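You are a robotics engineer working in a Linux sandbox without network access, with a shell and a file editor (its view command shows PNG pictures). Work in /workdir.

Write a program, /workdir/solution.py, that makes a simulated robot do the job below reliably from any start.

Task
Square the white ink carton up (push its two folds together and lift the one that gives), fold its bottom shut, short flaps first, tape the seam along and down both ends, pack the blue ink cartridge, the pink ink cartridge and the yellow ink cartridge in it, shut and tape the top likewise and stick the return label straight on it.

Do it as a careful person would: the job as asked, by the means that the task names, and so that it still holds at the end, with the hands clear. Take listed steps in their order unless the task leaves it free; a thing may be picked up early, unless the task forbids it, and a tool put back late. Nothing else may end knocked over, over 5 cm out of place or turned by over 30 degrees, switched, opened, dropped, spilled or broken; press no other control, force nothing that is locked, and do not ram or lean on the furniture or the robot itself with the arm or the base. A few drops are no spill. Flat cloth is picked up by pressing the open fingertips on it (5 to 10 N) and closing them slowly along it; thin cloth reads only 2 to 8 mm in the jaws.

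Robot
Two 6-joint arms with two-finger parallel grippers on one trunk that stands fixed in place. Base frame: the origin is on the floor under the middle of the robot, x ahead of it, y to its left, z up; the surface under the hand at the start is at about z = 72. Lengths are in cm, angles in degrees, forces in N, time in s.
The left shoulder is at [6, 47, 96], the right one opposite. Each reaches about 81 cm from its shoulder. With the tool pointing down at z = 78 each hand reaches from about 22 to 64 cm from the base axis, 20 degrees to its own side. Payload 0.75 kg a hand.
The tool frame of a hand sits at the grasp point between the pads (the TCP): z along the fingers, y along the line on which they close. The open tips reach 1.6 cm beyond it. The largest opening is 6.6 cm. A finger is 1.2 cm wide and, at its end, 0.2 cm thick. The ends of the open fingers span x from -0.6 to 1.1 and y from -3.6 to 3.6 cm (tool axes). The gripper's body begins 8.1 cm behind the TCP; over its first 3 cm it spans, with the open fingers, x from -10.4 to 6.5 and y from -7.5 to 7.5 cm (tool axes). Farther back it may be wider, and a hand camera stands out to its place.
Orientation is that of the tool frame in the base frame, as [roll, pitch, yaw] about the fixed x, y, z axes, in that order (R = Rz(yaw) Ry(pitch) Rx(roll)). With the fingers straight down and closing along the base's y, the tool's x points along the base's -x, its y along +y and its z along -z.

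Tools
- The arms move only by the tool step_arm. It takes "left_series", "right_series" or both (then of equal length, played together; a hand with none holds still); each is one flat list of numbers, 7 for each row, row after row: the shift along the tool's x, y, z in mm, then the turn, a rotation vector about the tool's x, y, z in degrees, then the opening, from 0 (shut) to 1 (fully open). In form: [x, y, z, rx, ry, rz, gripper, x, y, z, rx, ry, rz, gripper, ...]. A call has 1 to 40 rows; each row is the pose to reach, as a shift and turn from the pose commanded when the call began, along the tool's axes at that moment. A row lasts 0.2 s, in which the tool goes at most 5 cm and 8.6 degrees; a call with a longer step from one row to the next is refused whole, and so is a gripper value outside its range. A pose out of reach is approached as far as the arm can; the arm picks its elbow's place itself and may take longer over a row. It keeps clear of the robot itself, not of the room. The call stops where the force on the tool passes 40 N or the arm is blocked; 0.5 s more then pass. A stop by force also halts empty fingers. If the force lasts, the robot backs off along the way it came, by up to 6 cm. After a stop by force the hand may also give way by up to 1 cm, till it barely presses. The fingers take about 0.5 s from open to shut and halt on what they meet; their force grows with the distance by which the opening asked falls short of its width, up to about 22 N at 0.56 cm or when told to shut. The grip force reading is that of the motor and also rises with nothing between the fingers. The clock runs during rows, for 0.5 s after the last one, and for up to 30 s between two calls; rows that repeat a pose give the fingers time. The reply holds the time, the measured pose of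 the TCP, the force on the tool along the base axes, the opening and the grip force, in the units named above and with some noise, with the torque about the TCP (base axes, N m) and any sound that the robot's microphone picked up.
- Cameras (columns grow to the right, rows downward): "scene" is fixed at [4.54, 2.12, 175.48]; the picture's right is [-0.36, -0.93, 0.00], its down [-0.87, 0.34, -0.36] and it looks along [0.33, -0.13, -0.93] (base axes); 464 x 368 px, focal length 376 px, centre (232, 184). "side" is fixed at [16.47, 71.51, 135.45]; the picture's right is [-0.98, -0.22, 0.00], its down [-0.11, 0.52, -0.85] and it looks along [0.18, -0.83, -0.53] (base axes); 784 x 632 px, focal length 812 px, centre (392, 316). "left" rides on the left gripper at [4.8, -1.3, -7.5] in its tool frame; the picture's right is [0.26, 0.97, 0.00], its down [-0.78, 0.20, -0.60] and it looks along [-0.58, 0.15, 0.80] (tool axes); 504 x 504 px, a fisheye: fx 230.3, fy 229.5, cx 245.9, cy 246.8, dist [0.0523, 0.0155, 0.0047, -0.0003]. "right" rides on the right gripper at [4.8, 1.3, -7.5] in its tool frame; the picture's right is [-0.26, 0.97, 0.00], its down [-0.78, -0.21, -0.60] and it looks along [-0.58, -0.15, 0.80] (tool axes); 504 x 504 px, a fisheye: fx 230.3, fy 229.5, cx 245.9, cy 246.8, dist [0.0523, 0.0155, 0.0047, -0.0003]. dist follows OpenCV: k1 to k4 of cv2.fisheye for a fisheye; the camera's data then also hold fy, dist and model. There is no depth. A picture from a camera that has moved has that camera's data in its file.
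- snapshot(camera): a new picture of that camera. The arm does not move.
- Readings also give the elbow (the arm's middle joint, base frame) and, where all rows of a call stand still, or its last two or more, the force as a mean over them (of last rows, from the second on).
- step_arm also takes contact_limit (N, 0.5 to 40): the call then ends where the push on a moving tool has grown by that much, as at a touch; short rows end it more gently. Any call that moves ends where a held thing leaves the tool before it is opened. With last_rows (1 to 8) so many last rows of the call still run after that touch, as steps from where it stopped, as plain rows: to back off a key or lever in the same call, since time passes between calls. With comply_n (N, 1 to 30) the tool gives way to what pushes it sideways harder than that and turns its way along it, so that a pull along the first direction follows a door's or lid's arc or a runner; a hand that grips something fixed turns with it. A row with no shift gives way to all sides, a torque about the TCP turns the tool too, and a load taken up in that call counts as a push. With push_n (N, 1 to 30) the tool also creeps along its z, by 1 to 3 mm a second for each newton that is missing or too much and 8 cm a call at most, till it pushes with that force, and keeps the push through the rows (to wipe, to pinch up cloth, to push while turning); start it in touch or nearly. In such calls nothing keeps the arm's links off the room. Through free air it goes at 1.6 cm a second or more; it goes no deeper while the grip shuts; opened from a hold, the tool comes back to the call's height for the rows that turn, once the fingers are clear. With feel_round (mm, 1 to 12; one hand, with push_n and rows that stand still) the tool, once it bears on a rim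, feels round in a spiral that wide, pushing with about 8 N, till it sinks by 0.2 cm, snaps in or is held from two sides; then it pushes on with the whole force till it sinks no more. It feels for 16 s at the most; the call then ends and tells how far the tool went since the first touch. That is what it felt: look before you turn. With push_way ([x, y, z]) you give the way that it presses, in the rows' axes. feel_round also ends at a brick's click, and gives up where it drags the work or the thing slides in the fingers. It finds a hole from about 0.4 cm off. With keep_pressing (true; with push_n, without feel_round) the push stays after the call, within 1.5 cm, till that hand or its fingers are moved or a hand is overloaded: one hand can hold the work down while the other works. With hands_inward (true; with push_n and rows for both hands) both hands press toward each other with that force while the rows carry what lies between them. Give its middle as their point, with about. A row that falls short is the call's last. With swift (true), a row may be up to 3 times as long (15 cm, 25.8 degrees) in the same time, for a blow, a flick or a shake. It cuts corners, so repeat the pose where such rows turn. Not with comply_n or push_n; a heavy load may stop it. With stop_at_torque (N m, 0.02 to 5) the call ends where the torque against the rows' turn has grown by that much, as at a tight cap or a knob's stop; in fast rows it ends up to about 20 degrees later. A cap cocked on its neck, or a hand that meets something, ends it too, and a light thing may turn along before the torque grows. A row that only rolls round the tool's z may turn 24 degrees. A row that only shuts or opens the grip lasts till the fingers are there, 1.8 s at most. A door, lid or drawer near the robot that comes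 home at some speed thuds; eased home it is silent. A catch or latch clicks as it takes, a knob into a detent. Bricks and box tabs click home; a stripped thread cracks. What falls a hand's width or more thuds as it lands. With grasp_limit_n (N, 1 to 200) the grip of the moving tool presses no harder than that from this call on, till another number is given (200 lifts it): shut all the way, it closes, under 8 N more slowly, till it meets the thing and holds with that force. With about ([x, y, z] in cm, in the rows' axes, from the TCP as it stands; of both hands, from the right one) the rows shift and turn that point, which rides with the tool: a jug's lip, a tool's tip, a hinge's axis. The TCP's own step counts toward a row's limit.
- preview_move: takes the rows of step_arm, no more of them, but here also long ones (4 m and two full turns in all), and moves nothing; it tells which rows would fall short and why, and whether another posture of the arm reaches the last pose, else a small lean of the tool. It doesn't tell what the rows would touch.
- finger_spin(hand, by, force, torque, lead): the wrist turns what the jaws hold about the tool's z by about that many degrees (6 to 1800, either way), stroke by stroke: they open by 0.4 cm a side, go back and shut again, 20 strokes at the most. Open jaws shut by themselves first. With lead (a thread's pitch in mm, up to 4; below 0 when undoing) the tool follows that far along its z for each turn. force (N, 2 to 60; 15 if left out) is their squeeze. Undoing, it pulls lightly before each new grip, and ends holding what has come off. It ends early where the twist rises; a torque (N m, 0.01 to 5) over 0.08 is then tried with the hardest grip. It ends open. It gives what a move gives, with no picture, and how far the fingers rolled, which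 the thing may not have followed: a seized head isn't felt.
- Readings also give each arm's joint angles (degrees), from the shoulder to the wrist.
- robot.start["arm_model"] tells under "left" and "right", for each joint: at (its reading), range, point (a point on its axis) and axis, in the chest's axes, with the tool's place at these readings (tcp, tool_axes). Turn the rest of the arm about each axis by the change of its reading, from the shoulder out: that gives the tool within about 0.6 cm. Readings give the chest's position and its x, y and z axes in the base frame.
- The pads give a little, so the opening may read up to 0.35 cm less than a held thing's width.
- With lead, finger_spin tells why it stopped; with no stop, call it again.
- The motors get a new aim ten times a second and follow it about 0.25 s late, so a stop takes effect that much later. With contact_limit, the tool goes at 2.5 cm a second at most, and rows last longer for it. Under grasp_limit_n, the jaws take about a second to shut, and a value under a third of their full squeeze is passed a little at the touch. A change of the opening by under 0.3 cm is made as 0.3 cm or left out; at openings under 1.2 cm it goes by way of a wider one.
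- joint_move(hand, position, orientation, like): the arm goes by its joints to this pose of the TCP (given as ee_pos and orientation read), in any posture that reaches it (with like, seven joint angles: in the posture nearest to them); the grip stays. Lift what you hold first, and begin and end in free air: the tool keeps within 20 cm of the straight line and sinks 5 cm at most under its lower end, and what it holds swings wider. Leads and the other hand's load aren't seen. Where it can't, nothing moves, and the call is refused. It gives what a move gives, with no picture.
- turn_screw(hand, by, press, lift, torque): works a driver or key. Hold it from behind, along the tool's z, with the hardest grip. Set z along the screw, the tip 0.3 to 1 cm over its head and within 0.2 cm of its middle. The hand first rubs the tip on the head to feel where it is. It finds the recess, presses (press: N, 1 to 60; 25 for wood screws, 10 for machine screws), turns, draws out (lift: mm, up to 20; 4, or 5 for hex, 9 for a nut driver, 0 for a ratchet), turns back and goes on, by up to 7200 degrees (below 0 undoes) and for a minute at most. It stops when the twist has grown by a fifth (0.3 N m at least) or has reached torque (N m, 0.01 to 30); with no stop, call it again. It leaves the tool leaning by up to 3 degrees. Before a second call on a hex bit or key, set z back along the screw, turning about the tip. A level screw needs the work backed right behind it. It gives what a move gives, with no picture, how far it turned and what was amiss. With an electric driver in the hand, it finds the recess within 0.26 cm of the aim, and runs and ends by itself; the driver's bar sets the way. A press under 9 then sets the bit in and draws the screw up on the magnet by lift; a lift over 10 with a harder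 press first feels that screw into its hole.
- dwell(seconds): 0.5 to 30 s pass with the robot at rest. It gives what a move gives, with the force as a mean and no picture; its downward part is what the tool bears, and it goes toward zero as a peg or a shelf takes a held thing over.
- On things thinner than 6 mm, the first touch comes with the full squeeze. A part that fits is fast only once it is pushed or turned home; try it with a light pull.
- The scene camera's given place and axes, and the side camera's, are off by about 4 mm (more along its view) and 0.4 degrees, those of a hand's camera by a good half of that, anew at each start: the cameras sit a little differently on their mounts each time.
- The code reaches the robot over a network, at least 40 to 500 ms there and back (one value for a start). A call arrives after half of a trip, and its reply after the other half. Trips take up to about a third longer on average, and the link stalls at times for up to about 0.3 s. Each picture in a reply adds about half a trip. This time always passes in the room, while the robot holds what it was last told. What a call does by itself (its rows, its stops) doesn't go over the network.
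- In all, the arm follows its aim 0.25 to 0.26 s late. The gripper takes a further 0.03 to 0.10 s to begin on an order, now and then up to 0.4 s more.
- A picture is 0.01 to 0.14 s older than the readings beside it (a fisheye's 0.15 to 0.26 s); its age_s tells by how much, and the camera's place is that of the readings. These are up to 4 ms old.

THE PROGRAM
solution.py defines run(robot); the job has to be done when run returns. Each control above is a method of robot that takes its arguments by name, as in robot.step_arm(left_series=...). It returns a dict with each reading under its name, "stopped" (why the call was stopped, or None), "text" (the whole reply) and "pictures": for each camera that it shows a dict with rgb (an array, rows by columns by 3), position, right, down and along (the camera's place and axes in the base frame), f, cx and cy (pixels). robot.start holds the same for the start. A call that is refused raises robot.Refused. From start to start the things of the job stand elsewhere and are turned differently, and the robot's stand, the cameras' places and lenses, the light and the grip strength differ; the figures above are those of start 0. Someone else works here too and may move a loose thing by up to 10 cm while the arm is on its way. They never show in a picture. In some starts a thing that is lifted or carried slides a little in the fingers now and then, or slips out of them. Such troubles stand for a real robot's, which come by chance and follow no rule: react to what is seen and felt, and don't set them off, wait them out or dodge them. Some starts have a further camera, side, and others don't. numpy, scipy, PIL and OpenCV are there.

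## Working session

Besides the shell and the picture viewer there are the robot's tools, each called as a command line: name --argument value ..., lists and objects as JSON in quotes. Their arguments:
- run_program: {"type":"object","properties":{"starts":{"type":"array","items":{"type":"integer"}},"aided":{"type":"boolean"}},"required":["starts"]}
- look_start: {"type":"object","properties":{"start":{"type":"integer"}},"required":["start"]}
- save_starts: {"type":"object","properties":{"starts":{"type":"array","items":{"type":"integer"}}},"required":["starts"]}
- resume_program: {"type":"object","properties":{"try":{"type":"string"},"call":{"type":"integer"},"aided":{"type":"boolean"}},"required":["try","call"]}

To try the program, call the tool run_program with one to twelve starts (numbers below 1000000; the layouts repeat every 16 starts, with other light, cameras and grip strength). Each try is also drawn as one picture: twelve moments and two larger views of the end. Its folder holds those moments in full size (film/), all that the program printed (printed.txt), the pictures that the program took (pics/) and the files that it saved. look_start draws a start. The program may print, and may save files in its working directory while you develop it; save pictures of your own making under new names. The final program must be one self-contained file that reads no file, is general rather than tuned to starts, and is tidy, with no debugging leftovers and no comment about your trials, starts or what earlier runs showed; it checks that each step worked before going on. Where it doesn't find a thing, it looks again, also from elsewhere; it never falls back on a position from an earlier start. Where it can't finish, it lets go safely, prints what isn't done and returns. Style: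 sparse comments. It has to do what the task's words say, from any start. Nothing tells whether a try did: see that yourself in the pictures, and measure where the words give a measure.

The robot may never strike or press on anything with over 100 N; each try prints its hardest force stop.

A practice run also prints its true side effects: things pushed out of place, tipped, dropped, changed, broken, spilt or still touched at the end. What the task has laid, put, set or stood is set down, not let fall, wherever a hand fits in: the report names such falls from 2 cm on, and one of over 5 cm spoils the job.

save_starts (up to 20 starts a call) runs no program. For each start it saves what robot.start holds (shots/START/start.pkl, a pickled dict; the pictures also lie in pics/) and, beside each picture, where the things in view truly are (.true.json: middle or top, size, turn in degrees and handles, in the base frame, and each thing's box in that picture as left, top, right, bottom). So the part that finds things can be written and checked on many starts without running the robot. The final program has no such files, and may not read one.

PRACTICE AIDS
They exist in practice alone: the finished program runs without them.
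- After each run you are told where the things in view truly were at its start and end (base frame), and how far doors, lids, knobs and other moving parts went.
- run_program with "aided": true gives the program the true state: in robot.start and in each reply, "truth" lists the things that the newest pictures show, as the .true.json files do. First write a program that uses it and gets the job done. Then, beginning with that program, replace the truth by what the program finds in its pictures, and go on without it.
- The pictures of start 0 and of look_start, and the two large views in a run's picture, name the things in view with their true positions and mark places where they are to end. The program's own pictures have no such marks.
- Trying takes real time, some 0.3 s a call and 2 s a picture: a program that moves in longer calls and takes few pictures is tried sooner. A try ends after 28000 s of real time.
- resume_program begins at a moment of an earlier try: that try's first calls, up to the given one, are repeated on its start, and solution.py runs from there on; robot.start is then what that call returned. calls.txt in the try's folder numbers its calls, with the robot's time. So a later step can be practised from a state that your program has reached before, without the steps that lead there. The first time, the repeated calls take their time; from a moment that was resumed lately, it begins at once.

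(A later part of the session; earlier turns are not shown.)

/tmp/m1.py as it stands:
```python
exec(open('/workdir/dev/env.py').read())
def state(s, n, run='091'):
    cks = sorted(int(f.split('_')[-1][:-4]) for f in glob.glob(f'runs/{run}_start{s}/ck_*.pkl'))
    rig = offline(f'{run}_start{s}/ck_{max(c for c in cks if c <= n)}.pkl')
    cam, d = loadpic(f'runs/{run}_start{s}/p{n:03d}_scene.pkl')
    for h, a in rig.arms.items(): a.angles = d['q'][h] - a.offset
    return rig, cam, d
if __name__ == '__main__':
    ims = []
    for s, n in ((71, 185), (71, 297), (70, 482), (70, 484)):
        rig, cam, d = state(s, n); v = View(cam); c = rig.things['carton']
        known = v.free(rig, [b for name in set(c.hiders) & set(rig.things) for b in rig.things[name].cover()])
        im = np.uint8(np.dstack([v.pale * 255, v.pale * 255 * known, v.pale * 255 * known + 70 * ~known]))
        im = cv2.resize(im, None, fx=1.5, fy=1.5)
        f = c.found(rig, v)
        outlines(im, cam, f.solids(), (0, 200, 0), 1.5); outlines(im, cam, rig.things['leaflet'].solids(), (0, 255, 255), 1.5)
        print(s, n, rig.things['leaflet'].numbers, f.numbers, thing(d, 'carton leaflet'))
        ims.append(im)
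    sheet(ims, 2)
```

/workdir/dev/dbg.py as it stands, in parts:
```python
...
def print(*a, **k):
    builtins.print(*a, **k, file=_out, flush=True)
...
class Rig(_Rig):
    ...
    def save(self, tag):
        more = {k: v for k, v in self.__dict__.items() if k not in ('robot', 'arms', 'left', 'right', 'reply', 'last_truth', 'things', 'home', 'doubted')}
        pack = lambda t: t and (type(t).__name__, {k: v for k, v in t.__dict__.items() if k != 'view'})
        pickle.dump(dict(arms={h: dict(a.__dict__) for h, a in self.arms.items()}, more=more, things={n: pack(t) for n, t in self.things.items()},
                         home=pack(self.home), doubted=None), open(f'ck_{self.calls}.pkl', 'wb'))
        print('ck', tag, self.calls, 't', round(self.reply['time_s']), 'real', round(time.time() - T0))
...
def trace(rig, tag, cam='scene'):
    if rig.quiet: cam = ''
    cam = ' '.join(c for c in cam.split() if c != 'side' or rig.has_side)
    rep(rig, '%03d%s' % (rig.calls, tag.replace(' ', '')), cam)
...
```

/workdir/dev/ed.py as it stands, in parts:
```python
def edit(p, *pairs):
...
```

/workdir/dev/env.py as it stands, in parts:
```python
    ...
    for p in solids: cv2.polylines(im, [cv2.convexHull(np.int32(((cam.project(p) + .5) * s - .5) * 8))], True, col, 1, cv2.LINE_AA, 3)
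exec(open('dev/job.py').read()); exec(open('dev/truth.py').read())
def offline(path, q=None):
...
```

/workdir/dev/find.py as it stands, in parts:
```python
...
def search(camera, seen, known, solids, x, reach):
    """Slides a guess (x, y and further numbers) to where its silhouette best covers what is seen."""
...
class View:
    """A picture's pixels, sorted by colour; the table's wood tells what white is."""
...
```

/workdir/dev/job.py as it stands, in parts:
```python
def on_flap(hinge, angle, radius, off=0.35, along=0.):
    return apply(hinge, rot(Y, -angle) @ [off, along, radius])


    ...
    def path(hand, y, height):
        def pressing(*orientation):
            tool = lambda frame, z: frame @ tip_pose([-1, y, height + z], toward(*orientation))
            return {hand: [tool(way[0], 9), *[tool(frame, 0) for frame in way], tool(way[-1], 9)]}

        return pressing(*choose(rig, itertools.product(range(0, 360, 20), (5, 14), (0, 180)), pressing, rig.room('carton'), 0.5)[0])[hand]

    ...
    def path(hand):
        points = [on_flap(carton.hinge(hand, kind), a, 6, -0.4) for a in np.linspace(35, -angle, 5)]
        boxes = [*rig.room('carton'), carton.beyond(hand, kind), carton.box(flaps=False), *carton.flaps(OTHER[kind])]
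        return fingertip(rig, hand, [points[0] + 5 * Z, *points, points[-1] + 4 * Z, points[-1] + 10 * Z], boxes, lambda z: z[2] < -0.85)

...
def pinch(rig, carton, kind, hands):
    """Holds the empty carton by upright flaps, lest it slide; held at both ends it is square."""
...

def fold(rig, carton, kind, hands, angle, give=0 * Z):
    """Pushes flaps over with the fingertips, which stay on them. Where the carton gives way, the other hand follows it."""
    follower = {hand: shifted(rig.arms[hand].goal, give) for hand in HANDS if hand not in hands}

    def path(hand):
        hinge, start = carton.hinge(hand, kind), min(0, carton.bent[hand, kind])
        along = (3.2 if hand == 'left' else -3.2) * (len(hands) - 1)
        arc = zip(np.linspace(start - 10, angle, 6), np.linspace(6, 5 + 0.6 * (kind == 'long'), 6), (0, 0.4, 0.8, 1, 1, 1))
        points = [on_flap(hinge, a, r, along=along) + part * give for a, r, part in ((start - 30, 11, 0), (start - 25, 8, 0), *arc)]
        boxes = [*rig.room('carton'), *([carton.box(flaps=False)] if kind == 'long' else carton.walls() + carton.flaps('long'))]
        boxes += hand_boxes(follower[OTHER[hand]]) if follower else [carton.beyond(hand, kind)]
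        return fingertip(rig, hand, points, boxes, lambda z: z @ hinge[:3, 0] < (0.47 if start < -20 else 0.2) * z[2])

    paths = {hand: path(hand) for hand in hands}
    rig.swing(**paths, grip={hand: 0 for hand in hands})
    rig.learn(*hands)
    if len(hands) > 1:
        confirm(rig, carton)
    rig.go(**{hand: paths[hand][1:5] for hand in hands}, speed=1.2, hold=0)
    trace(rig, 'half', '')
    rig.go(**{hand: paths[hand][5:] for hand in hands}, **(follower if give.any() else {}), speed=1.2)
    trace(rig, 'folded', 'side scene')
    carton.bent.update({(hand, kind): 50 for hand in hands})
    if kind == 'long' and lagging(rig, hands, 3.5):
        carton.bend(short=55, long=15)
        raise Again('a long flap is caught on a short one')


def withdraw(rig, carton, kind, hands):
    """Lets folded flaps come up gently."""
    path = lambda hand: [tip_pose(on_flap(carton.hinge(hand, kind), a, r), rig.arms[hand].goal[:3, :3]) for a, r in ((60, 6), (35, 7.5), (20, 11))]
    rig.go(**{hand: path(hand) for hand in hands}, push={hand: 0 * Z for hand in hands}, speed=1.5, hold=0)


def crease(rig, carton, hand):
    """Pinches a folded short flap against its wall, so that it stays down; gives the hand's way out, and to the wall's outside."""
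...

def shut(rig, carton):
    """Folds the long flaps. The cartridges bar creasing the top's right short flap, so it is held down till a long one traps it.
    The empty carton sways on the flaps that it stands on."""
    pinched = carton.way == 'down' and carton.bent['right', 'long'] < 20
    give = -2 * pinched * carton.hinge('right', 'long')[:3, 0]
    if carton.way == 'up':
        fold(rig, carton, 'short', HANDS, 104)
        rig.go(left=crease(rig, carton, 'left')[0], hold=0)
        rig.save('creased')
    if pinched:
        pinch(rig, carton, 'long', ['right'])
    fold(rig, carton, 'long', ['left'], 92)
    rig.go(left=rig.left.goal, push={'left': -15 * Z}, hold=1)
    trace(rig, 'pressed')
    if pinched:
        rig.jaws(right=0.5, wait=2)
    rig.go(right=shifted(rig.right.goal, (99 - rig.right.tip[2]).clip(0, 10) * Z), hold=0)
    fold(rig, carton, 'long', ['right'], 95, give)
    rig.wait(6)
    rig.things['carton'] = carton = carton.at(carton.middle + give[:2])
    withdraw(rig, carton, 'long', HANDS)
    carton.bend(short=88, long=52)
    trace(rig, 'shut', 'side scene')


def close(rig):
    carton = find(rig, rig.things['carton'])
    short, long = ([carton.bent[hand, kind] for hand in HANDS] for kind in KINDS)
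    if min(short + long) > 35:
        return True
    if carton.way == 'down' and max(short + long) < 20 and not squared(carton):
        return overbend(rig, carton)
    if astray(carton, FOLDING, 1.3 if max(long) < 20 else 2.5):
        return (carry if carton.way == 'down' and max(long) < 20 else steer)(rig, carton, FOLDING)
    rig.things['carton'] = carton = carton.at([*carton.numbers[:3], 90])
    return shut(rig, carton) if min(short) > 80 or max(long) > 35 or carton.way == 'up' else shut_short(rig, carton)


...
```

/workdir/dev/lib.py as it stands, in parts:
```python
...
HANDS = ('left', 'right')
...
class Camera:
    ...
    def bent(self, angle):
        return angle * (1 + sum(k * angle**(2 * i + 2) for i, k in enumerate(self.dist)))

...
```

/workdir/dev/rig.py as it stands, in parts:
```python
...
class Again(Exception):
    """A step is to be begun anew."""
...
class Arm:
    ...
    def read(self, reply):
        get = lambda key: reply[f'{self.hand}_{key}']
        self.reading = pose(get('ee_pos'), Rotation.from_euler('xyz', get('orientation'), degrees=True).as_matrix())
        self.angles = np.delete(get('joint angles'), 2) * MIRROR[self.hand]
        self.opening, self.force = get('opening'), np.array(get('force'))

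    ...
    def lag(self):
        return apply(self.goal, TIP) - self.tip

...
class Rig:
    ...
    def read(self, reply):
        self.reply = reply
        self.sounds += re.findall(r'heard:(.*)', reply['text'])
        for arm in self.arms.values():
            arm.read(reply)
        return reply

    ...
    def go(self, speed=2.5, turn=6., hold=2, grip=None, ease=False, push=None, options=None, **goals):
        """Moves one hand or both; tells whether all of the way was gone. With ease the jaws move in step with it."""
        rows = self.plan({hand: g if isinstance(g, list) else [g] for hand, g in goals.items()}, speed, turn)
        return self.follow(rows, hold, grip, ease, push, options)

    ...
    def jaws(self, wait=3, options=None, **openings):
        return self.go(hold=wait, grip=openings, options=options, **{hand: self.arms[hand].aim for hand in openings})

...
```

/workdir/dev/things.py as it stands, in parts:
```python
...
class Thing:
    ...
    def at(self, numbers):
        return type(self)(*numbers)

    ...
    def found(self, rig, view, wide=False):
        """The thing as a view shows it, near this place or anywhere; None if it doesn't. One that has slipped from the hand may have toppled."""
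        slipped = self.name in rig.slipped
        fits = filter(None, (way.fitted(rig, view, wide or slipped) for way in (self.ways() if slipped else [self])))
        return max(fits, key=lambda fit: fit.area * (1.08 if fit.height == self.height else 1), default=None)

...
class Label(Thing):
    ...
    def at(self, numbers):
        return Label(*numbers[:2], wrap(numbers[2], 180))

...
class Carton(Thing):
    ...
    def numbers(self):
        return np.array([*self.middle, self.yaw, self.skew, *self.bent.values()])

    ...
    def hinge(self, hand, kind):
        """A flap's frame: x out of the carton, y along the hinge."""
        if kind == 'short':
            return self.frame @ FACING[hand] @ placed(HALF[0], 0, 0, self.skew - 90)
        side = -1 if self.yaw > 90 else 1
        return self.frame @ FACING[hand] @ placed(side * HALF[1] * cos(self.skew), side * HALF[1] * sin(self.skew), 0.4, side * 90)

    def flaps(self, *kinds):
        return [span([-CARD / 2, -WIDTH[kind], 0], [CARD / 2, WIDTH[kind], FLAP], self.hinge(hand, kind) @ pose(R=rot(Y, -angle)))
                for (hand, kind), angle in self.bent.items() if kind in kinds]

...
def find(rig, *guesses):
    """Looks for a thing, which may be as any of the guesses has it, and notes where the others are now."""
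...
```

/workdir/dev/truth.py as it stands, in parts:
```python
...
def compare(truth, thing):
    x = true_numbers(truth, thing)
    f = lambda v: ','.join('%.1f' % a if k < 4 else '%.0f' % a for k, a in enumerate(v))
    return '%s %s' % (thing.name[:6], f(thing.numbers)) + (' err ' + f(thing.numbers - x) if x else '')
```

```bash
cd /workdir; grep -n -A32 '^ck creased' runs/091_start41/out.txt | cut -c1-260 | head -60
```

```text
228:ck creased 442 t 1214 real 2206
229-  choose fingertip [270  40   0] 0.7
230-445half l 46.2,-1.5,88.1 lag -0.5,-0.4,0.1 F 3,0,-2 | r 41.4,-13.1,81.7 lag 0.0,-0.1,-0.1 F -0,-1,3 |  C=[45.8, -1.5, 77.4]/-50/91 bb=90 bt=-38 fb=90 ft=-1 lb=90 lt=96 LW=87 rb=90 rt=100
231-446folded l 41.9,-5.0,82.8 lag -0.4,-0.3,-0.3 F -2,3,-1 | r 41.4,-13.2,81.6 lag 0.0,0.0,-0.1 F -0,-0,2 |  C=[38.7, -4.8, 77.2]/-19/90 bb=90 bt=-38 fb=90 ft=-10 lb=90 lt=96 LW=87 rb=90 rt=99
232-449pressed l 41.1,-4.7,80.9 lag 0.4,-0.6,1.6 F 0,0,1 | r 41.4,-13.2,81.6 lag -0.0,0.0,-0.1 F -0,-0,0 |  C=[38.7, -4.8, 77.2]/-19/90 bb=90 bt=-38 fb=90 ft=-12 lb=90 lt=96 LW=87 rb=90 rt=99
233-  choose fingertip [ 90  40 180] 0.8
234-454half l 40.9,-4.6,80.5 lag 0.6,-0.7,2.0 F -2,2,2 | r 34.1,-11.2,88.0 lag 0.3,0.1,0.2 F -4,-3,0 |  C=[38.7, -4.8, 77.2]/-19/90 bb=90 bt=-38 fb=90 ft=-12 lb=90 lt=96 LW=87 rb=90 rt=60
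235-455folded l 41.1,-4.4,80.4 lag 0.4,-0.9,2.1 F -1,1,1 | r 38.0,-7.7,82.3 lag 0.3,-0.2,-0.1 F -5,-1,5 |  C=[39.0, -4.4, 77.5]/-17/91 bb=90 bt=-65 fb=90 ft=-12 lb=90 lt=96 LW=87 rb=90 rt=65
236-459shut l 43.0,-3.8,92.5 lag 0.2,-0.1,0.3 F -1,0,-2 | r 36.4,-9.3,91.7 lag 0.3,-0.0,1.1 F 1,1,-2 |  C=[39.6, -6.2, 77.2]/-21/90 bb=90 bt=-38 fb=90 ft=-12 lb=90 lt=96 LW=87 rb=90 rt=60
237-ck round 461 t 1258 real 2303
238-find q0.87 carton 34.5,-19.3,155.6,96.2,88,-97,78,59 err -2.7,-5.8,-3.4,3.6,nan,nan,nan,nan | off -5.5,-12.7,26.6 
239-  choose steer [ -1.   1.  60. -20.] 1.2
240-confirm q0.88 carton 35.1,-22.0,171.2,90.0,80,-101,65,42 err -1.5,-6.9,3.2,-2.6,nan,nan,nan,nan | off 0.6,-2.7,15.6 scene
241-Again: the carton has moved.
242-ck round 470 t 1284 real 2337
243-find q0.88 carton 40.0,-9.4,131.0,91.2,80,-20,65,-38 err -0.4,-0.1,-0.0,1.2,nan,nan,nan,-0 | off 5.0,12.6,-40.3 
244-  choose steer [-1.  1. 60.  0.] 0.8
245-confirm q0.88 carton 40.3,-9.4,131.1,92.1,80,-18,65,-41 err -0.4,0.2,0.1,-0.5,-15,3,5,-3 | off 0.2,0.1,0.1 scene
246-483steered l 39.0,5.4,79.3 lag -0.1,-0.1,0.1 F 1,2,-1 | r 41.2,-18.5,79.1 lag -0.0,0.2,0.3 F 2,-3,-2 |  C=[46.4, -1.7, 77.2]/-52/90 bb=90 bt=-38 fb=90 ft=-20 lb=90 lt=96 LW=88 rb=90 rt=60
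247-ck round 484 t 1321 real 2393
248-FAILED it does not work out
```

```bash
cd /workdir; grep -h -E '^[0-9]+pressed' runs/091_start*/out.txt runs/086_start*/out.txt | sed -E 's/\| r [^|]*\|//' | cut -c1-170 | head -50; echo; grep -c 'held thing left' runs/091_start*/out.txt | tr '\n' ' '
```

```text
172pressed l 42.5,-7.1,90.3 lag -0.1,-0.1,-0.4 F -2,3,16   C=[33.8, -13.4, 84.6]/-50/90 bb=90 bt=1 fb=1 ft=1 lb=93 LW=87 rb=94
430pressed l 41.0,-3.5,82.8 lag 0.0,-0.1,-0.3 F -1,1,12   C=[44.3, 0.5, 77.2]/-51/90 bb=90 bt=-38 fb=90 ft=90 lt=94 LW=87 rb=90 rt=96
176pressed l 42.4,-6.4,90.3 lag -0.1,0.1,-0.3 F -0,1,16   C=[34.4, -12.5, 84.6]/-51/90 bb=90 bt=1 fb=1 lb=98 LW=88 rb=94
437pressed l 43.4,-4.4,83.4 lag -0.9,-0.4,-0.9 F 6,-4,9   C=[45.1, -1.7, 77.7]/-50/89 bb=86 bt=-44 fb=86 ft=89 lt=98 LW=87 rb=90 rt=106
169pressed l 41.8,-6.3,90.3 lag -0.2,-0.1,-0.4 F 0,-1,15   C=[34.3, -12.6, 84.6]/-51/90 bb=90 bt=1 fb=1 ft=1 lb=96 LW=88 rb=90
449pressed l 41.1,-4.7,80.9 lag 0.4,-0.6,1.6 F 0,0,1   C=[38.7, -4.8, 77.2]/-19/90 bb=90 bt=-38 fb=90 ft=-12 lb=90 lt=96 LW=87 rb=90 rt=99
169pressed l 42.4,-6.4,90.4 lag -0.1,0.0,-0.4 F -0,0,16   C=[34.3, -12.3, 84.6]/-52/90 bb=90 bt=1 fb=1 lb=97 LW=87 rb=97
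434pressed l 42.1,-4.8,82.9 lag -0.1,-0.2,-0.3 F 1,-1,11   C=[45.8, -1.1, 77.2]/-51/90 bb=90 bt=-39 fb=90 ft=90 lb=90 lt=95 LW=87 rb=90 rt=98
166pressed l 42.3,-6.8,90.4 lag -0.1,0.1,-0.4 F 1,-1,17   C=[34.2, -12.7, 84.6]/-50/90 bb=90 bt=1 fb=1 ft=1 lb=98 LW=87 rb=90
430pressed l 41.3,-3.2,82.5 lag -0.8,-0.4,0.0 F 1,5,14   C=[37.0, -2.6, 77.7]/-17/90 bb=86 bt=-38 fb=86 lb=90 lt=98 rb=90 rt=102
169pressed l 42.9,-6.5,90.3 lag -0.2,-0.3,-0.3 F -0,1,15   C=[34.4, -13.3, 84.6]/-50/90 bb=90 fb=1 ft=1 lb=98 LW=88 rb=92
516pressed l 41.7,-3.7,82.8 lag -0.7,-0.1,-0.3 F 6,-5,13   C=[44.9, -0.2, 77.2]/-54/90 bb=90 bt=-35 fb=90 ft=90 lt=94 LW=87 rb=90 rt=98
215pressed l 41.7,-5.6,90.3 lag -0.6,0.0,-0.3 F 1,-1,15   C=[33.2, -12.1, 84.6]/-48/90 bb=90 bt=1 ft=2 lb=94 LW=88 rb=91
494pressed l 41.9,-2.5,82.7 lag -0.4,-0.3,-0.2 F 1,5,14   C=[38.3, -1.6, 78.0]/-22/92 bb=86 bt=-43 fb=86 ft=-6 lb=90 lt=97 rb=90 rt=103
539pressed l 41.4,-3.2,81.1 lag 0.0,-0.6,1.4 F 3,-0,6   C=[38.9, -3.1, 78.1]/-17/93 bb=86 bt=-41 fb=86 ft=-6 lb=90 lt=104 rb=90 rt=103
217pressed l 42.6,-5.3,90.5 lag -0.7,-0.4,-0.6 F 5,-2,17   C=[33.7, -12.2, 84.6]/-50/90 bb=90 fb=2 lb=99 LW=88 rb=92
476pressed l 40.5,-3.8,83.1 lag -0.4,0.1,-0.6 F 2,1,14   C=[43.7, -0.1, 77.2]/-53/90 bb=90 bt=-34 fb=90 ft=90 lb=92 lt=95 LW=87 rt=99
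173pressed l 42.4,-6.3,90.4 lag -0.6,-0.3,-0.4 F 1,0,14   C=[34.1, -13.0, 84.6]/-49/90 bb=90 fb=2 ft=1 lb=97 LW=88 rb=90
427pressed l 40.4,-2.7,80.8 lag 0.3,-0.5,1.7 F 2,-1,2   C=[37.3, -2.7, 77.2]/-20/90 bb=90 bt=-37 fb=90 ft=-11 lb=90 lt=96 LW=87 rt=98
171pressed l 42.6,-6.6,90.5 lag -0.1,-0.1,-0.6 F -3,4,14   C=[34.2, -12.6, 84.7]/-51/90 bb=90 bt=1 fb=1 ft=1 lb=97 LW=87 rb=94
420pressed l 41.4,-3.3,83.0 lag -0.5,-0.0,-0.5 F 0,-0,14   C=[44.4, 0.8, 77.2]/-52/90 bb=90 bt=-34 fb=90 ft=90 lb=93 lt=96 LW=87 rb=90 rt=95
174pressed l 43.4,-6.5,90.5 lag -0.1,-0.2,-0.5 F 3,-4,17   C=[34.8, -12.4, 84.6]/-52/90 bb=90 bt=1 fb=1 ft=1 lb=98 LW=87 rb=92
171pressed l 42.9,-6.2,90.2 lag 0.1,0.1,-0.3 F -2,3,15   C=[35.6, -12.5, 84.6]/-50/90 bb=90 bt=1 fb=1 ft=2 lb=97 LW=87 rb=90
195pressed l 42.7,-7.0,90.4 lag 0.1,0.2,-0.5 F -1,1,15   C=[35.1, -12.7, 84.6]/-51/90 bb=90 bt=1 fb=1 lb=98 LW=87 rb=96
450pressed l 41.1,-3.7,82.9 lag -0.4,0.1,-0.4 F 0,-0,12   C=[44.6, 0.4, 77.2]/-52/90 bb=90 bt=-37 fb=90 ft=90 lb=95 lt=96 LW=87 rb=90 rt=95
174pressed l 42.2,-6.4,90.5 lag -0.0,0.3,-0.5 F -2,1,14   C=[33.7, -12.2, 84.6]/-53/90 bb=90 bt=1 fb=1 ft=1 lb=96 LW=87 rb=90
168pressed l 42.7,-6.6,90.4 lag -0.3,-0.0,-0.4 F 2,-2,16   C=[34.6, -12.5, 84.6]/-50/90 bb=90 bt=1 fb=1 ft=2 lb=96 LW=88 rb=90
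449pressed l 40.7,-4.6,82.9 lag -0.2,-0.2,-0.4 F 4,-5,11   C=[44.5, -0.6, 77.2]/-51/90 bb=90 bt=-35 fb=90 ft=90 lt=92 LW=87 rb=90 rt=97
169pressed l 42.5,-6.3,90.3 lag 0.2,-0.2,-0.4 F 1,-0,13   C=[34.6, -12.7, 84.6]/-51/90 bb=90 bt=1 fb=1 ft=2 lb=96 LW=89 rb=90
169pressed l 42.4,-5.9,90.4 lag -0.2,-0.1,-0.4 F 0,-0,16   C=[34.1, -12.1, 84.6]/-50/90 bb=90 bt=1 fb=1 ft=1 lb=96 LW=88 rb=91
526pressed l 40.8,-2.6,80.5 lag 0.3,-0.8,2.0 F 0,1,1   C=[37.8, -2.2, 77.2]/-24/90 bb=90 bt=-36 fb=90 ft=-13 lb=90 lt=72 rb=90 rt=99
169pressed l 42.2,-6.4,90.3 lag 0.1,-0.1,-0.3 F -4,4,15   C=[34.9, -12.5, 84.6]/-49/90 bb=90 bt=1 fb=1 lb=99 LW=88 rb=90
559pressed l 41.6,-5.4,82.8 lag -0.1,-0.1,-0.3 F 1,-2,6   C=[45.6, -1.1, 77.2]/-49/90 bb=90 bt=-38 fb=90 ft=90 lb=95 lt=95 LW=87 rb=90 rt=97
159pressed l 42.8,-6.9,90.4 lag -0.4,0.1,-0.5 F 3,-3,16   C=[35.0, -12.3, 84.6]/-50/90 bb=90 bt=1 fb=1 lb=96 LW=87 rb=94
481pressed l 40.8,-4.1,83.0 lag -0.3,0.1,-0.5 F 6,-6,12   C=[44.1, 0.5, 77.2]/-49/90 bb=90 bt=-36 fb=90 ft=90 lb=90 lt=96 LW=87 rb=90 rt=95
174pressed l 42.0,-6.3,90.2 lag -0.1,0.0,-0.2 F -0,1,15   C=[34.5, -12.5, 84.6]/-51/90 bb=90 bt=1 fb=1 ft=2 lb=96 LW=87 rb=95
171pressed l 42.5,-6.5,90.5 lag -0.1,-0.0,-0.6 F 1,-2,16   C=[34.2, -12.4, 84.7]/-52/90 bb=90 bt=1 fb=1 ft=1 lb=96 LW=87 rb=92
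172pressed l 41.9,-6.9,90.3 lag 0.0,0.2,-0.3 F 1,-1,14   C=[33.9, -12.7, 84.7]/-51/90 bb=90 bt=2 fb=1 lb=98 LW=87 rb=93
496pressed l 41.2,-3.7,82.8 lag -0.3,-0.3,-0.3 F 4,-2,15   C=[44.0, -0.2, 77.2]/-48/90 bb=90 bt=-34 fb=90 ft=90 lb=95 lt=95 LW=87 rb=90 rt=97
171pressed l 42.6,-6.9,90.5 lag -0.2,0.1,-0.6 F 2,-2,16   C=[34.5, -13.0, 84.6]/-50/90 bb=90 bt=2 fb=1 lb=97 LW=87 rb=97
440pressed l 41.1,-4.0,83.0 lag -0.5,-0.2,-0.5 F 7,-5,14   C=[44.3, -0.5, 77.2]/-52/90 bb=90 bt=-35 fb=90 ft=90 lb=94 lt=96 LW=87 rt=98

runs/091_start33/out.txt:5 runs/091_start36/out.txt:5 runs/091_start41/out.txt:3 runs/091_start42/out.txt:3 runs/091_start44/out.txt:2 runs/091_start45/out.txt:4 runs/091_start46/out.txt:4 runs/091_start47/out.txt:4 runs/091_start53/out.txt:6 runs/091_start66/out.txt:4 runs/091_start70/out.txt:3 runs/091_start71/out.txt:2 
```

```bash
cd /workdir; for s in 33 36 41 42 44 45 46 47 53 66 70 71; do echo "== $s: $(grep -E 'held thing left|^ck gun|^ck beside|taped|force' runs/091_start$s/out.txt | sed -E 's/^ck (gun|beside) ([0-9]+).*/\1@\2/; s/^([0-9]+)taped.*/taped@\1/; s/^ *!! ([0-9]+).*held thing left.*/L\1/; s/^ *!! ([0-9]+).*force.*/F\1/' | tr '\n' ' ' | cut -c1-300)"; done
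```

```text
== 33: L128 L149 L150 gun@208 beside@235 taped@269 L303 L417 gun@466 beside@493 taped@527 
== 36: L133 L154 L209 gun@213 beside@240 taped@274 L309 L424 gun@473 beside@503 taped@551 
== 41: L128 gun@205 beside@243 taped@277 L314 L436 
== 42: L128 gun@205 beside@231 taped@271 L305 L421 gun@470 beside@499 taped@533 
== 44: L199 gun@203 beside@246 taped@280 L315 
== 45: L128 gun@205 beside@231 gun@296 beside@322 taped@356 L386 L393 L503 gun@552 beside@578 taped@618 
== 46: L86 F92 L174 L248 gun@252 beside@301 taped@335 L370 F544 
== 47: L128 F176 F177 F181 F184 gun@253 beside@279 taped@319 L343 L354 L463 gun@512 beside@538 taped@572 
== 53: L86 L130 L151 gun@209 beside@237 taped@271 L296 L309 L414 
== 66: L86 L130 gun@207 beside@235 taped@269 L303 L407 gun@456 beside@484 taped@518 
== 70: L133 L211 gun@215 beside@262 taped@308 L346 F416 
== 71: L128 L149 gun@218 beside@246 taped@288 gun@317 beside@353 F380 
```

```bash
cd /workdir; python3 - <<'E'
import sys; sys.path.insert(0,'dev')
from ed import edit
edit('dev/job.py',
("""        along = (3.2 if hand == 'left' else -3.2) * (len(hands) - 1)
        arc = zip(""", """        arc = zip("""),
("""def fold(rig, carton, kind, hands, angle, give=0 * Z):""", """def fold(rig, carton, kind, hands, angle, along=0., give=0 * Z):"""),
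("""on_flap(hinge, a, r, along=along) + part * give""", """on_flap(hinge, a, r, along=along if hand == 'left' else -along) + part * give"""),
(("""def shut(rig, carton):""", """    if pinched:
        rig.jaws(right=0.5, wait=2)"""),
'''def shut(rig, carton):
    """Folds the long flaps. The cartridges bar creasing the top's right short flap, so it is held down till a long one traps it;
    that is pushed abreast of the holding finger, lest the carton swivel. The empty carton sways on the flaps that it stands on."""
    top, creased = carton.way == 'up', carton.bent['left', 'short'] > 80
    pinched = not top and carton.bent['right', 'long'] < 20
    give = -2 * pinched * carton.hinge('right', 'long')[:3, 0]
    if top:
        fold(rig, carton, 'short', HANDS, 104, 3.2)
        if creased:
            withdraw(rig, carton, 'short', ['left'])
        else:
            rig.go(left=crease(rig, carton, 'left')[0], hold=0)
        carton.bent['left', 'short'] = 95
        rig.save('creased')
    if pinched:
        pinch(rig, carton, 'long', ['right'])
    fold(rig, carton, 'long', ['left'], 92, -3.5 * top)
    rig.go(left=rig.left.goal, push={'left': -15 * Z}, hold=1)
    trace(rig, 'pressed')
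    if rig.left.lag[2] > 1:
        carton.bent['left', 'long'] = -15
        raise Again('the carton has slid from under the finger')
'''),
("""    fold(rig, carton, 'long', ['right'], 95, give)""", """    fold(rig, carton, 'long', ['right'], 95, give=give)"""),
("""def close(rig):
    carton = find(rig, rig.things['carton'])
""", """def close(rig):
    carton = rig.things['carton']
    gaping = [carton.at([*carton.numbers[:7], -38])] if carton.way == 'up' and carton.bent['right', 'long'] > 0 else []
    carton = find(rig, carton, *gaping)
"""),
)
E
sed -n '/^def shut(/,/^def release/p' dev/job.py; cat dev/ed.py; cat /tmp/t5.py; ls runs/091_start41/p4[4-8]*pkl runs/091_start53/p4[2-6]*pkl runs/091_start44/p4[2-6]*pkl runs/091_start46/p[45]*pkl| tr '\n' ' '; grep -h ^ck runs/091_start{44,46,53}/out.txt | tail -60 | tr '\n' ';' | cut -c1-2500
```

```text
def shut(rig, carton):
    """Folds the long flaps. The cartridges bar creasing the top's right short flap, so it is held down till a long one traps it;
    that is pushed abreast of the holding finger, lest the carton swivel. The empty carton sways on the flaps that it stands on."""
    top, creased = carton.way == 'up', carton.bent['left', 'short'] > 80
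    pinched = not top and carton.bent['right', 'long'] < 20
    give = -2 * pinched * carton.hinge('right', 'long')[:3, 0]
    if top:
        fold(rig, carton, 'short', HANDS, 104, 3.2)
        if creased:
            withdraw(rig, carton, 'short', ['left'])
        else:
            rig.go(left=crease(rig, carton, 'left')[0], hold=0)
        carton.bent['left', 'short'] = 95
        rig.save('creased')
    if pinched:
        pinch(rig, carton, 'long', ['right'])
    fold(rig, carton, 'long', ['left'], 92, -3.5 * top)
    rig.go(left=rig.left.goal, push={'left': -15 * Z}, hold=1)
    trace(rig, 'pressed')
    if rig.left.lag[2] > 1:
        carton.bent['left', 'long'] = -15
        raise Again('the carton has slid from under the finger')
    if pinched:
        rig.jaws(right=0.5, wait=2)
    rig.go(right=shifted(rig.right.goal, (99 - rig.right.tip[2]).clip(0, 10) * Z), hold=0)
    fold(rig, carton, 'long', ['right'], 95, give=give)
    rig.wait(6)
    rig.things['carton'] = carton = carton.at(carton.middle + give[:2])
    withdraw(rig, carton, 'long', HANDS)
    carton.bend(short=88, long=52)
    trace(rig, 'shut', 'side scene')


def close(rig):
    carton = rig.things['carton']
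    gaping = [carton.at([*carton.numbers[:7], -38])] if carton.way == 'up' and carton.bent['right', 'long'] > 0 else []
    carton = find(rig, carton, *gaping)
    short, long = ([carton.bent[hand, kind] for hand in HANDS] for kind in KINDS)
    if min(short + long) > 35:
        return True
    if carton.way == 'down' and max(short + long) < 20 and not squared(carton):
        return overbend(rig, carton)
    if astray(carton, FOLDING, 1.3 if max(long) < 20 else 2.5):
        return (carry if carton.way == 'down' and max(long) < 20 else steer)(rig, carton, FOLDING)
    rig.things['carton'] = carton = carton.at([*carton.numbers[:3], 90])
    return shut(rig, carton) if min(short) > 80 or max(long) > 35 or carton.way == 'up' else shut_short(rig, carton)


def release(rig, opening):
def edit(p, *pairs):
    s=open(p).read()
    for a,b in pairs:
        if isinstance(a,tuple):
            i=s.index(a[0]); j=s.index(a[1],i); s=s[:i]+b+s[j:]
        else:
            assert s.count(a)==1,(p,a,s.count(a)); s=s.replace(a,b)
    open(p,'w').write(s)
exec(open('/workdir/dev/env.py').read())
import glob
for ck in ('082_start0/ck_184.pkl',):
    rig = perfect(offline(ck))
    rig.home = rig.things['gun']; rig.way_back = None
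    rig.sounds = []
    rig.heard = lambda s: s == 'rip'
    def see_held_gun(rig, *d):
        return pose([0.35, 0, 0.5], rot(Y, -45) @ rot(X, 180)) @ pose([18.7, -3.25, 1.45]), 45
    def T(name, f, *a):
        t = time.time(); r = rig.rows
        f(rig, *a); print('==', name, '%.1fs' % (time.time() - t), rig.rows - r, 'rows', rig.things['carton'].numbers.round())
    C = lambda: rig.things['carton']
    rig.things['carton'] = Flat(45, 4, 5)
    T('squeeze', squeeze, C()); rig.swing(**PARKED)
    T('stand', stand, C()); rig.swing(**PARKED)
    T('overbend', overbend, C()); rig.swing(**PARKED)
    T('carry', carry, C(), FOLDING); rig.swing(**PARKED)
    T('shut_short', shut_short, C()); rig.swing(**PARKED)
    T('shut', shut, C()); rig.swing(**PARKED)
    T('steer', steer, C()); rig.swing(**PARKED)
    T('tape', tape, C(), rig.things['gun']); rig.swing(**PARKED)
    T('flip', flip, C()); rig.swing(**PARKED)
    while astray(C(), FOLDING): T('steer', steer, C(), FOLDING); rig.swing(**PARKED)
    T('splay', splay, C(), 'long'); rig.swing(**PARKED)
    T('splay', splay, C(), 'short'); rig.swing(**PARKED)
    for k, n in enumerate(sorted(CARTRIDGES, key=lambda n: rig.things[n].numbers[0])):
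        T('pack', pack, C(), rig.things[n], -8.5 + 4 * k); rig.swing(**PARKED)
    print(packed(rig))
    for n in CARTRIDGES: rig.things.pop(n)
    T('shut', shut, C()); rig.swing(**PARKED)
    T('steer', steer, C()); rig.swing(**PARKED)
    T('tape', tape, C(), rig.things['gun']); rig.swing(**PARKED)
    T('stick', stick, C(), rig.things['label']); rig.swing(**PARKED)
runs/091_start41/p463_scene.pkl runs/091_start41/p468_scene.pkl runs/091_start41/p476_scene.pkl runs/091_start41/p481_scene.pkl runs/091_start44/p443_scene.pkl runs/091_start44/p448_scene.pkl runs/091_start44/p455_scene.pkl runs/091_start44/p459_scene.pkl runs/091_start44/p465_scene.pkl runs/091_start46/p400_scene.pkl runs/091_start46/p406_scene.pkl runs/091_start46/p408_scene.pkl runs/091_start46/p414_scene.pkl runs/091_start46/p416_right.pkl runs/091_start46/p422_scene.pkl runs/091_start46/p430_scene.pkl runs/091_start46/p432_right.pkl runs/091_start46/p439_scene.pkl runs/091_start46/p441_right.pkl runs/091_start46/p447_scene.pkl runs/091_start46/p455_scene.pkl runs/091_start46/p457_right.pkl runs/091_start46/p463_scene.pkl runs/091_start46/p471_scene.pkl runs/091_start46/p473_scene.pkl runs/091_start46/p475_scene.pkl runs/091_start46/p507_scene.pkl runs/091_start46/p511_scene.pkl runs/091_start46/p518_scene.pkl runs/091_start46/p520_scene.pkl runs/091_start46/p554_scene.pkl runs/091_start46/p556_scene.pkl runs/091_start53/p441_scene.pkl runs/091_start53/p446_scene.pkl runs/091_start53/p453_scene.pkl runs/091_start53/p458_scene.pkl runs/091_start53/p465_scene.pkl runs/091_start53/p469_scene.pkl ck round 115 t 252 real 468;ck after 1 119 t 261 real 485;ck round 129 t 291 real 533;ck round 148 t 338 real 629;ck round 158 t 367 real 673;ck round 201 t 460 real 865;ck round 227 t 517 real 972;ck after 2 229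 t 523 real 982;ck round 236 t 544 real 1014;ck gun 252 t 587 real 1093;ck beside 301 t 669 real 1308;ck round 342 t 748 real 1480;ck after 3 351 t 782 real 1522;ck round 371 t 822 real 1604;ck after 4 375 t 832 real 1619;ck round 384 t 859 real 1662;ck round 394 t 886 real 1703;ck round 404 t 921 real 1757;ck round 412 t 951 real 1805;ck round 428 t 992 real 1874;ck round 437 t 1018 real 1906;ck round 453 t 1060 real 1981;ck round 469 t 1100 real 2053;ck after 5 471 t 1105 real 2068;ck creased 488 t 1149 real 2153;ck round 505 t 1183 real 2227;ck round 514 t 1206 real 2262;ck creased 533 t 1253 real 2344;ck round 550 t 1288 real 2430;ck round 559 t 1311 real 2470;ck after 0 28 t 48 real 88;ck round 38 t 79 real 161;ck round 59 t 125 real 250;ck round 78 t 164 real 317;ck round 97 t 212 real 400;ck after 1 102 t 221 real 416;ck round 112 t 251 real 463;ck round 158 t 348 real 659;ck round 185 t 406 real 766;ck after 2 187 t 411 real 776;ck round 194 t 434 real 814;ck gun 209 t 476 real 895;ck beside 237 t 526 real 1027;ck round 278 t 604 real 1210;ck after 3 286 t 638 real 1252;ck round 310 t 684 real 1339;ck after 4 315 t 696 real 1357;ck round 324 t 723 real 1400;ck round 334 t 750 real 1437;ck round 344 t 784 real 1478;ck round 352 t 814 real 1523;ck round 368 t 854 real 1590;ck round 384 t 893 real 1648;ck round 400 t 935 real 1718;ck after 5 402 t 940 real 1728;ck creased 420 t 984 real 1815;ck round 439 t 1021 real 1896;ck round 448 t 1043 real 1928;ck round 460 t 1071 real 1971;ck round 472 t 1101 real 2018;
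```

```bash
cd /workdir; cat > /tmp/m2.py <<'E'
exec(open('/tmp/m1.py').read().split("if __name__")[0])
import re
cases = [(41, 463), (53, 441), (44, 443), (46, 507)]
for s in (33, 36, 42, 45, 47, 66):
    n = int(re.search(r'ck after 6 (\d+)', open(f'runs/091_start{s}/out.txt').read())[1])
    cases.append((s, max(k for k in range(n - 6, n + 1) if os.path.exists(f'runs/091_start{s}/p{k}_scene.pkl'))))
for s, n in cases:
    rig, cam, d = state(s, n - 1 if False else n); v = View(cam)
    cks = sorted(int(f.split('_')[-1][:-4]) for f in glob.glob(f'runs/091_start{s}/ck_*.pkl'))
    c = offline(f'091_start{s}/ck_{max(c for c in cks if c < n)}.pkl').things['carton']
    print(s, n, 'guess', c.numbers.round())
    for g in (c, c.at([*c.numbers[:7], -38]), c.at([*c.numbers[:4], 95, -15, 60, -38])):
        for wide in (False, True):
            f = g.found(rig, v, wide)
            print('    ', wide, f and ('%.0f q%.2f' % (f.area, f.quality), compare(d['truth'], f)))
E
python3 /tmp/m2.py 2>&1 | cut -c1-170
```

```text
41 463 guess [ 40.  -7. 129.  90.  88.  52.  88.  52.]
     False ('5862 q0.87', 'carton 34.5,-19.3,155.6,96.2,88,-97,78,59 err -2.7,-5.8,-3.4,3.6,nan,nan,nan,nan')
     True ('6240 q0.87', 'carton 36.4,-13.5,159.0,91.7,88,81,88,-36 err -0.7,-0.0,0.0,-0.9,nan,nan,nan,3')
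     False ('6232 q0.86', 'carton 36.5,-13.5,158.6,91.7,88,-13,88,-37 err -0.6,0.0,-0.4,-0.9,nan,nan,nan,1')
     True ('6234 q0.86', 'carton 36.5,-13.5,158.9,91.6,88,-13,88,-37 err -0.6,-0.0,-0.1,-1.0,nan,nan,nan,1')
     False ('6231 q0.86', 'carton 36.5,-13.6,158.8,91.7,95,-13,60,-36 err -0.7,-0.1,-0.2,-0.9,nan,nan,nan,2')
     True ('6234 q0.86', 'carton 36.5,-13.5,159.0,91.5,95,-13,60,-37 err -0.6,-0.0,-0.0,-1.1,nan,nan,nan,1')
53 441 guess [ 39.  -5. 129.  90.  88.  52.  88.  52.]
     False ('5986 q0.90', 'carton 34.8,-12.1,153.6,91.8,88,-20,88,-25 err -0.3,-1.3,-0.4,1.8,nan,nan,nan,12')
     True ('4295 q0.90', 'carton 35.0,-11.8,168.5,82.4,80,56,78,62 err -0.1,-1.0,14.5,-7.6,nan,nan,nan,99')
     False ('5999 q0.90', 'carton 36.1,-9.3,153.6,92.6,88,60,88,-62 err 0.9,1.5,-0.4,2.6,nan,nan,nan,-25')
     True ('6002 q0.90', 'carton 36.1,-9.3,153.8,92.2,87,62,88,-63 err 1.0,1.5,-0.2,2.2,nan,nan,nan,-26')
     False ('5988 q0.90', 'carton 35.4,-10.8,153.7,92.1,95,-9,60,-39 err 0.2,-0.0,-0.3,2.1,nan,nan,nan,-2')
     True ('6003 q0.88', 'carton 32.3,-11.3,64.6,89.1,95,-2,60,-54 err -2.8,-0.5,-89.4,-0.9,nan,nan,nan,nan')
44 443 guess [ 39.  -5. 129.  90.  88.  52.  88.  52.]
     False ('7463 q0.88', 'carton 33.8,-16.9,156.4,96.4,88,-41,99,107 err -1.3,-5.4,0.4,6.4,nan,nan,nan,nan')
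     True ('7465 q0.88', 'carton 33.8,-16.9,156.4,96.4,88,-41,103,11 err -1.3,-5.4,0.4,6.4,nan,nan,nan,nan')
     False ('7574 q0.89', 'carton 35.6,-12.1,155.6,92.4,91,74,88,-34 err 0.5,-0.6,-0.4,2.4,nan,nan,nan,-1')
     True ('7574 q0.89', 'carton 35.6,-12.1,155.6,92.4,90,75,88,-34 err 0.5,-0.6,-0.4,2.4,nan,nan,nan,-1')
     False ('7565 q0.89', 'carton 35.6,-12.1,155.4,92.2,95,3,60,-34 err 0.5,-0.6,-0.6,2.2,nan,nan,nan,-1')
     True ('7025 q0.76', 'carton 31.6,-13.2,70.5,86.4,95,-5,60,-46 err -3.5,-1.7,-85.5,-3.6,nan,nan,nan,nan')
46 507 guess [ 40.  -4. 127.  90.  88.  52.  88.  52.]
     False ('4834 q0.90', 'carton 36.6,-8.9,158.1,92.4,85,64,88,-63 err 1.0,1.1,0.1,2.4,nan,nan,nan,-22')
     True ('4821 q0.90', 'carton 34.3,-15.3,158.6,93.2,88,-57,88,91 err -1.3,-5.3,0.6,3.2,nan,nan,nan,nan')
     False ('4838 q0.90', 'carton 36.7,-8.9,158.2,92.1,87,15,88,-67 err 1.0,1.2,0.2,2.1,nan,nan,nan,-25')
     True ('4838 q0.90', 'carton 36.6,-8.9,158.3,91.8,86,10,88,-65 err 1.0,1.1,0.3,1.8,nan,nan,nan,-24')
     False ('4837 q0.90', 'carton 36.5,-9.5,157.9,92.1,95,5,60,-55 err 0.8,0.5,-0.1,2.1,nan,nan,nan,-14')
     True ('4834 q0.90', 'carton 36.4,-9.7,158.1,92.0,95,3,60,-52 err 0.7,0.4,0.1,2.0,nan,nan,nan,-11')
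33 444 guess [ 39.  -5. 129.  90.  88.  52.  88.  52.]
     False ('3977 q0.92', 'carton 39.0,-4.7,129.5,90.8,84,55,87,48 err 0.7,-0.4,0.5,0.8,nan,nan,nan,nan')
     True ('3977 q0.92', 'carton 39.0,-4.7,130.0,90.6,83,54,88,49 err 0.7,-0.4,1.0,0.6,nan,nan,nan,nan')
     False ('3976 q0.92', 'carton 39.0,-4.6,129.6,90.5,87,55,88,-19 err 0.7,-0.3,0.6,0.5,nan,nan,nan,nan')
     True ('3976 q0.92', 'carton 39.0,-4.7,129.5,90.9,87,55,88,-18 err 0.7,-0.3,0.5,0.9,nan,nan,nan,nan')
     False ('3965 q0.92', 'carton 38.9,-4.6,129.8,91.3,95,17,74,-19 err 0.6,-0.3,0.8,1.3,nan,nan,nan,nan')
     True ('3962 q0.92', 'carton 38.9,-4.7,130.0,91.0,95,16,71,-18 err 0.5,-0.3,1.0,1.0,nan,nan,nan,nan')
36 451 guess [ 41.  -6. 129.  90.  88.  52.  88.  52.]
     False ('2774 q0.96', 'carton 39.5,-6.6,132.5,92.2,82,56,88,57 err 0.5,0.1,0.5,2.2,nan,nan,nan,nan')
     True ('2774 q0.96', 'carton 39.5,-6.6,133.0,92.0,80,57,88,57 err 0.5,0.1,1.0,2.0,nan,nan,nan,nan')
     False ('2752 q0.94', 'carton 39.7,-6.5,132.9,91.7,88,57,88,-15 err 0.7,0.3,0.9,1.7,nan,nan,nan,nan')
     True ('2753 q0.94', 'carton 39.7,-6.5,133.1,92.1,88,60,88,-15 err 0.7,0.2,1.1,2.1,nan,nan,nan,nan')
     False ('2756 q0.94', 'carton 39.4,-6.9,132.7,91.8,95,11,60,-8 err 0.4,-0.1,0.7,1.8,nan,nan,nan,nan')
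     True ('1813 q0.57', 'carton 39.6,-6.6,182.9,105.9,95,-1,60,-8 err 0.6,0.1,50.9,15.9,nan,nan,nan,nan')
42 448 guess [ 40.  -6. 129.  90.  88.  52.  88.  52.]
     False ('4298 q0.91', 'carton 40.4,-6.2,129.6,91.8,88,62,88,58 err 0.6,-0.2,-0.4,1.8,nan,nan,nan,nan')
     True ('4279 q0.92', 'carton 40.5,-6.3,129.5,90.8,88,12,88,56 err 0.7,-0.3,-0.5,0.8,nan,nan,nan,nan')
     False ('4259 q0.92', 'carton 40.6,-6.4,129.8,94.2,95,59,88,-3 err 0.7,-0.4,-0.2,4.2,nan,nan,nan,nan')
     True ('4260 q0.92', 'carton 40.5,-6.3,129.8,94.3,95,58,88,-3 err 0.7,-0.4,-0.2,4.3,nan,nan,nan,nan')
     False ('4239 q0.92', 'carton 40.6,-6.4,129.6,93.3,95,12,63,-3 err 0.8,-0.5,-0.4,3.3,nan,nan,nan,nan')
     True ('3086 q0.63', 'carton 36.2,-2.9,184.3,127.9,95,-14,60,-36 err -3.6,3.1,54.3,37.9,nan,nan,nan,nan')
45 530 guess [ 39.  -5. 126.  90.  88.  52.  88.  52.]
     False ('2790 q0.94', 'carton 39.1,-4.7,126.8,91.6,87,60,88,52 err 0.4,-0.1,0.8,1.6,nan,nan,nan,nan')
     True ('2789 q0.94', 'carton 39.1,-4.7,127.2,91.5,85,59,88,51 err 0.4,-0.1,1.2,1.5,nan,nan,nan,nan')
     False ('2777 q0.94', 'carton 39.1,-4.8,126.9,91.8,87,60,88,-9 err 0.4,-0.1,0.9,1.8,nan,nan,nan,nan')
     True ('2777 q0.94', 'carton 39.1,-4.8,127.3,91.7,85,60,88,-9 err 0.4,-0.2,1.3,1.7,nan,nan,nan,nan')
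     False ('2772 q0.94', 'carton 39.1,-4.8,126.9,92.3,95,17,69,-9 err 0.4,-0.2,0.9,2.3,nan,nan,nan,nan')
     True None
47 490 guess [ 38.  -5. 127.  90.  88.  52.  88.  52.]
     False ('3311 q0.91', 'carton 38.1,-4.9,127.8,91.7,87,54,88,57 err 0.6,-0.1,-0.2,1.7,nan,nan,nan,nan')
     True ('3311 q0.91', 'carton 38.2,-4.8,127.7,92.0,89,55,88,60 err 0.6,-0.1,-0.3,2.0,nan,nan,nan,nan')
     False ('3303 q0.91', 'carton 38.1,-4.7,127.8,91.2,87,54,88,-28 err 0.6,-0.0,-0.2,1.2,nan,nan,nan,nan')
     True ('3303 q0.91', 'carton 38.1,-4.7,127.7,91.4,88,55,88,-28 err 0.6,-0.0,-0.3,1.4,nan,nan,nan,nan')
     False ('3289 q0.92', 'carton 38.0,-4.7,127.9,92.2,95,22,74,-28 err 0.4,-0.0,-0.1,2.2,nan,nan,nan,nan')
     True ('3287 q0.91', 'carton 37.9,-4.8,128.4,91.2,95,21,76,-28 err 0.4,-0.1,0.4,1.2,nan,nan,nan,nan')
66 434 guess [ 39.  -5. 127.  90.  88.  52.  88.  52.]
     False ('5669 q0.93', 'carton 39.0,-4.4,128.5,91.4,87,66,88,55 err 0.6,-0.5,0.5,1.4,nan,nan,nan,nan')
     True ('5661 q0.93', 'carton 39.0,-4.4,128.7,91.6,86,16,88,55 err 0.6,-0.5,0.7,1.6,nan,nan,nan,nan')
     False ('5642 q0.93', 'carton 39.0,-4.4,128.6,91.9,88,65,88,-6 err 0.7,-0.5,0.6,1.9,nan,nan,nan,nan')
     True ('5642 q0.93', 'carton 39.0,-4.4,128.6,91.9,88,65,88,-6 err 0.7,-0.5,0.6,1.9,nan,nan,nan,nan')
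     False ('5634 q0.93', 'carton 39.0,-4.5,128.7,92.2,95,15,69,-6 err 0.6,-0.5,0.7,2.2,nan,nan,nan,nan')
     True None
```

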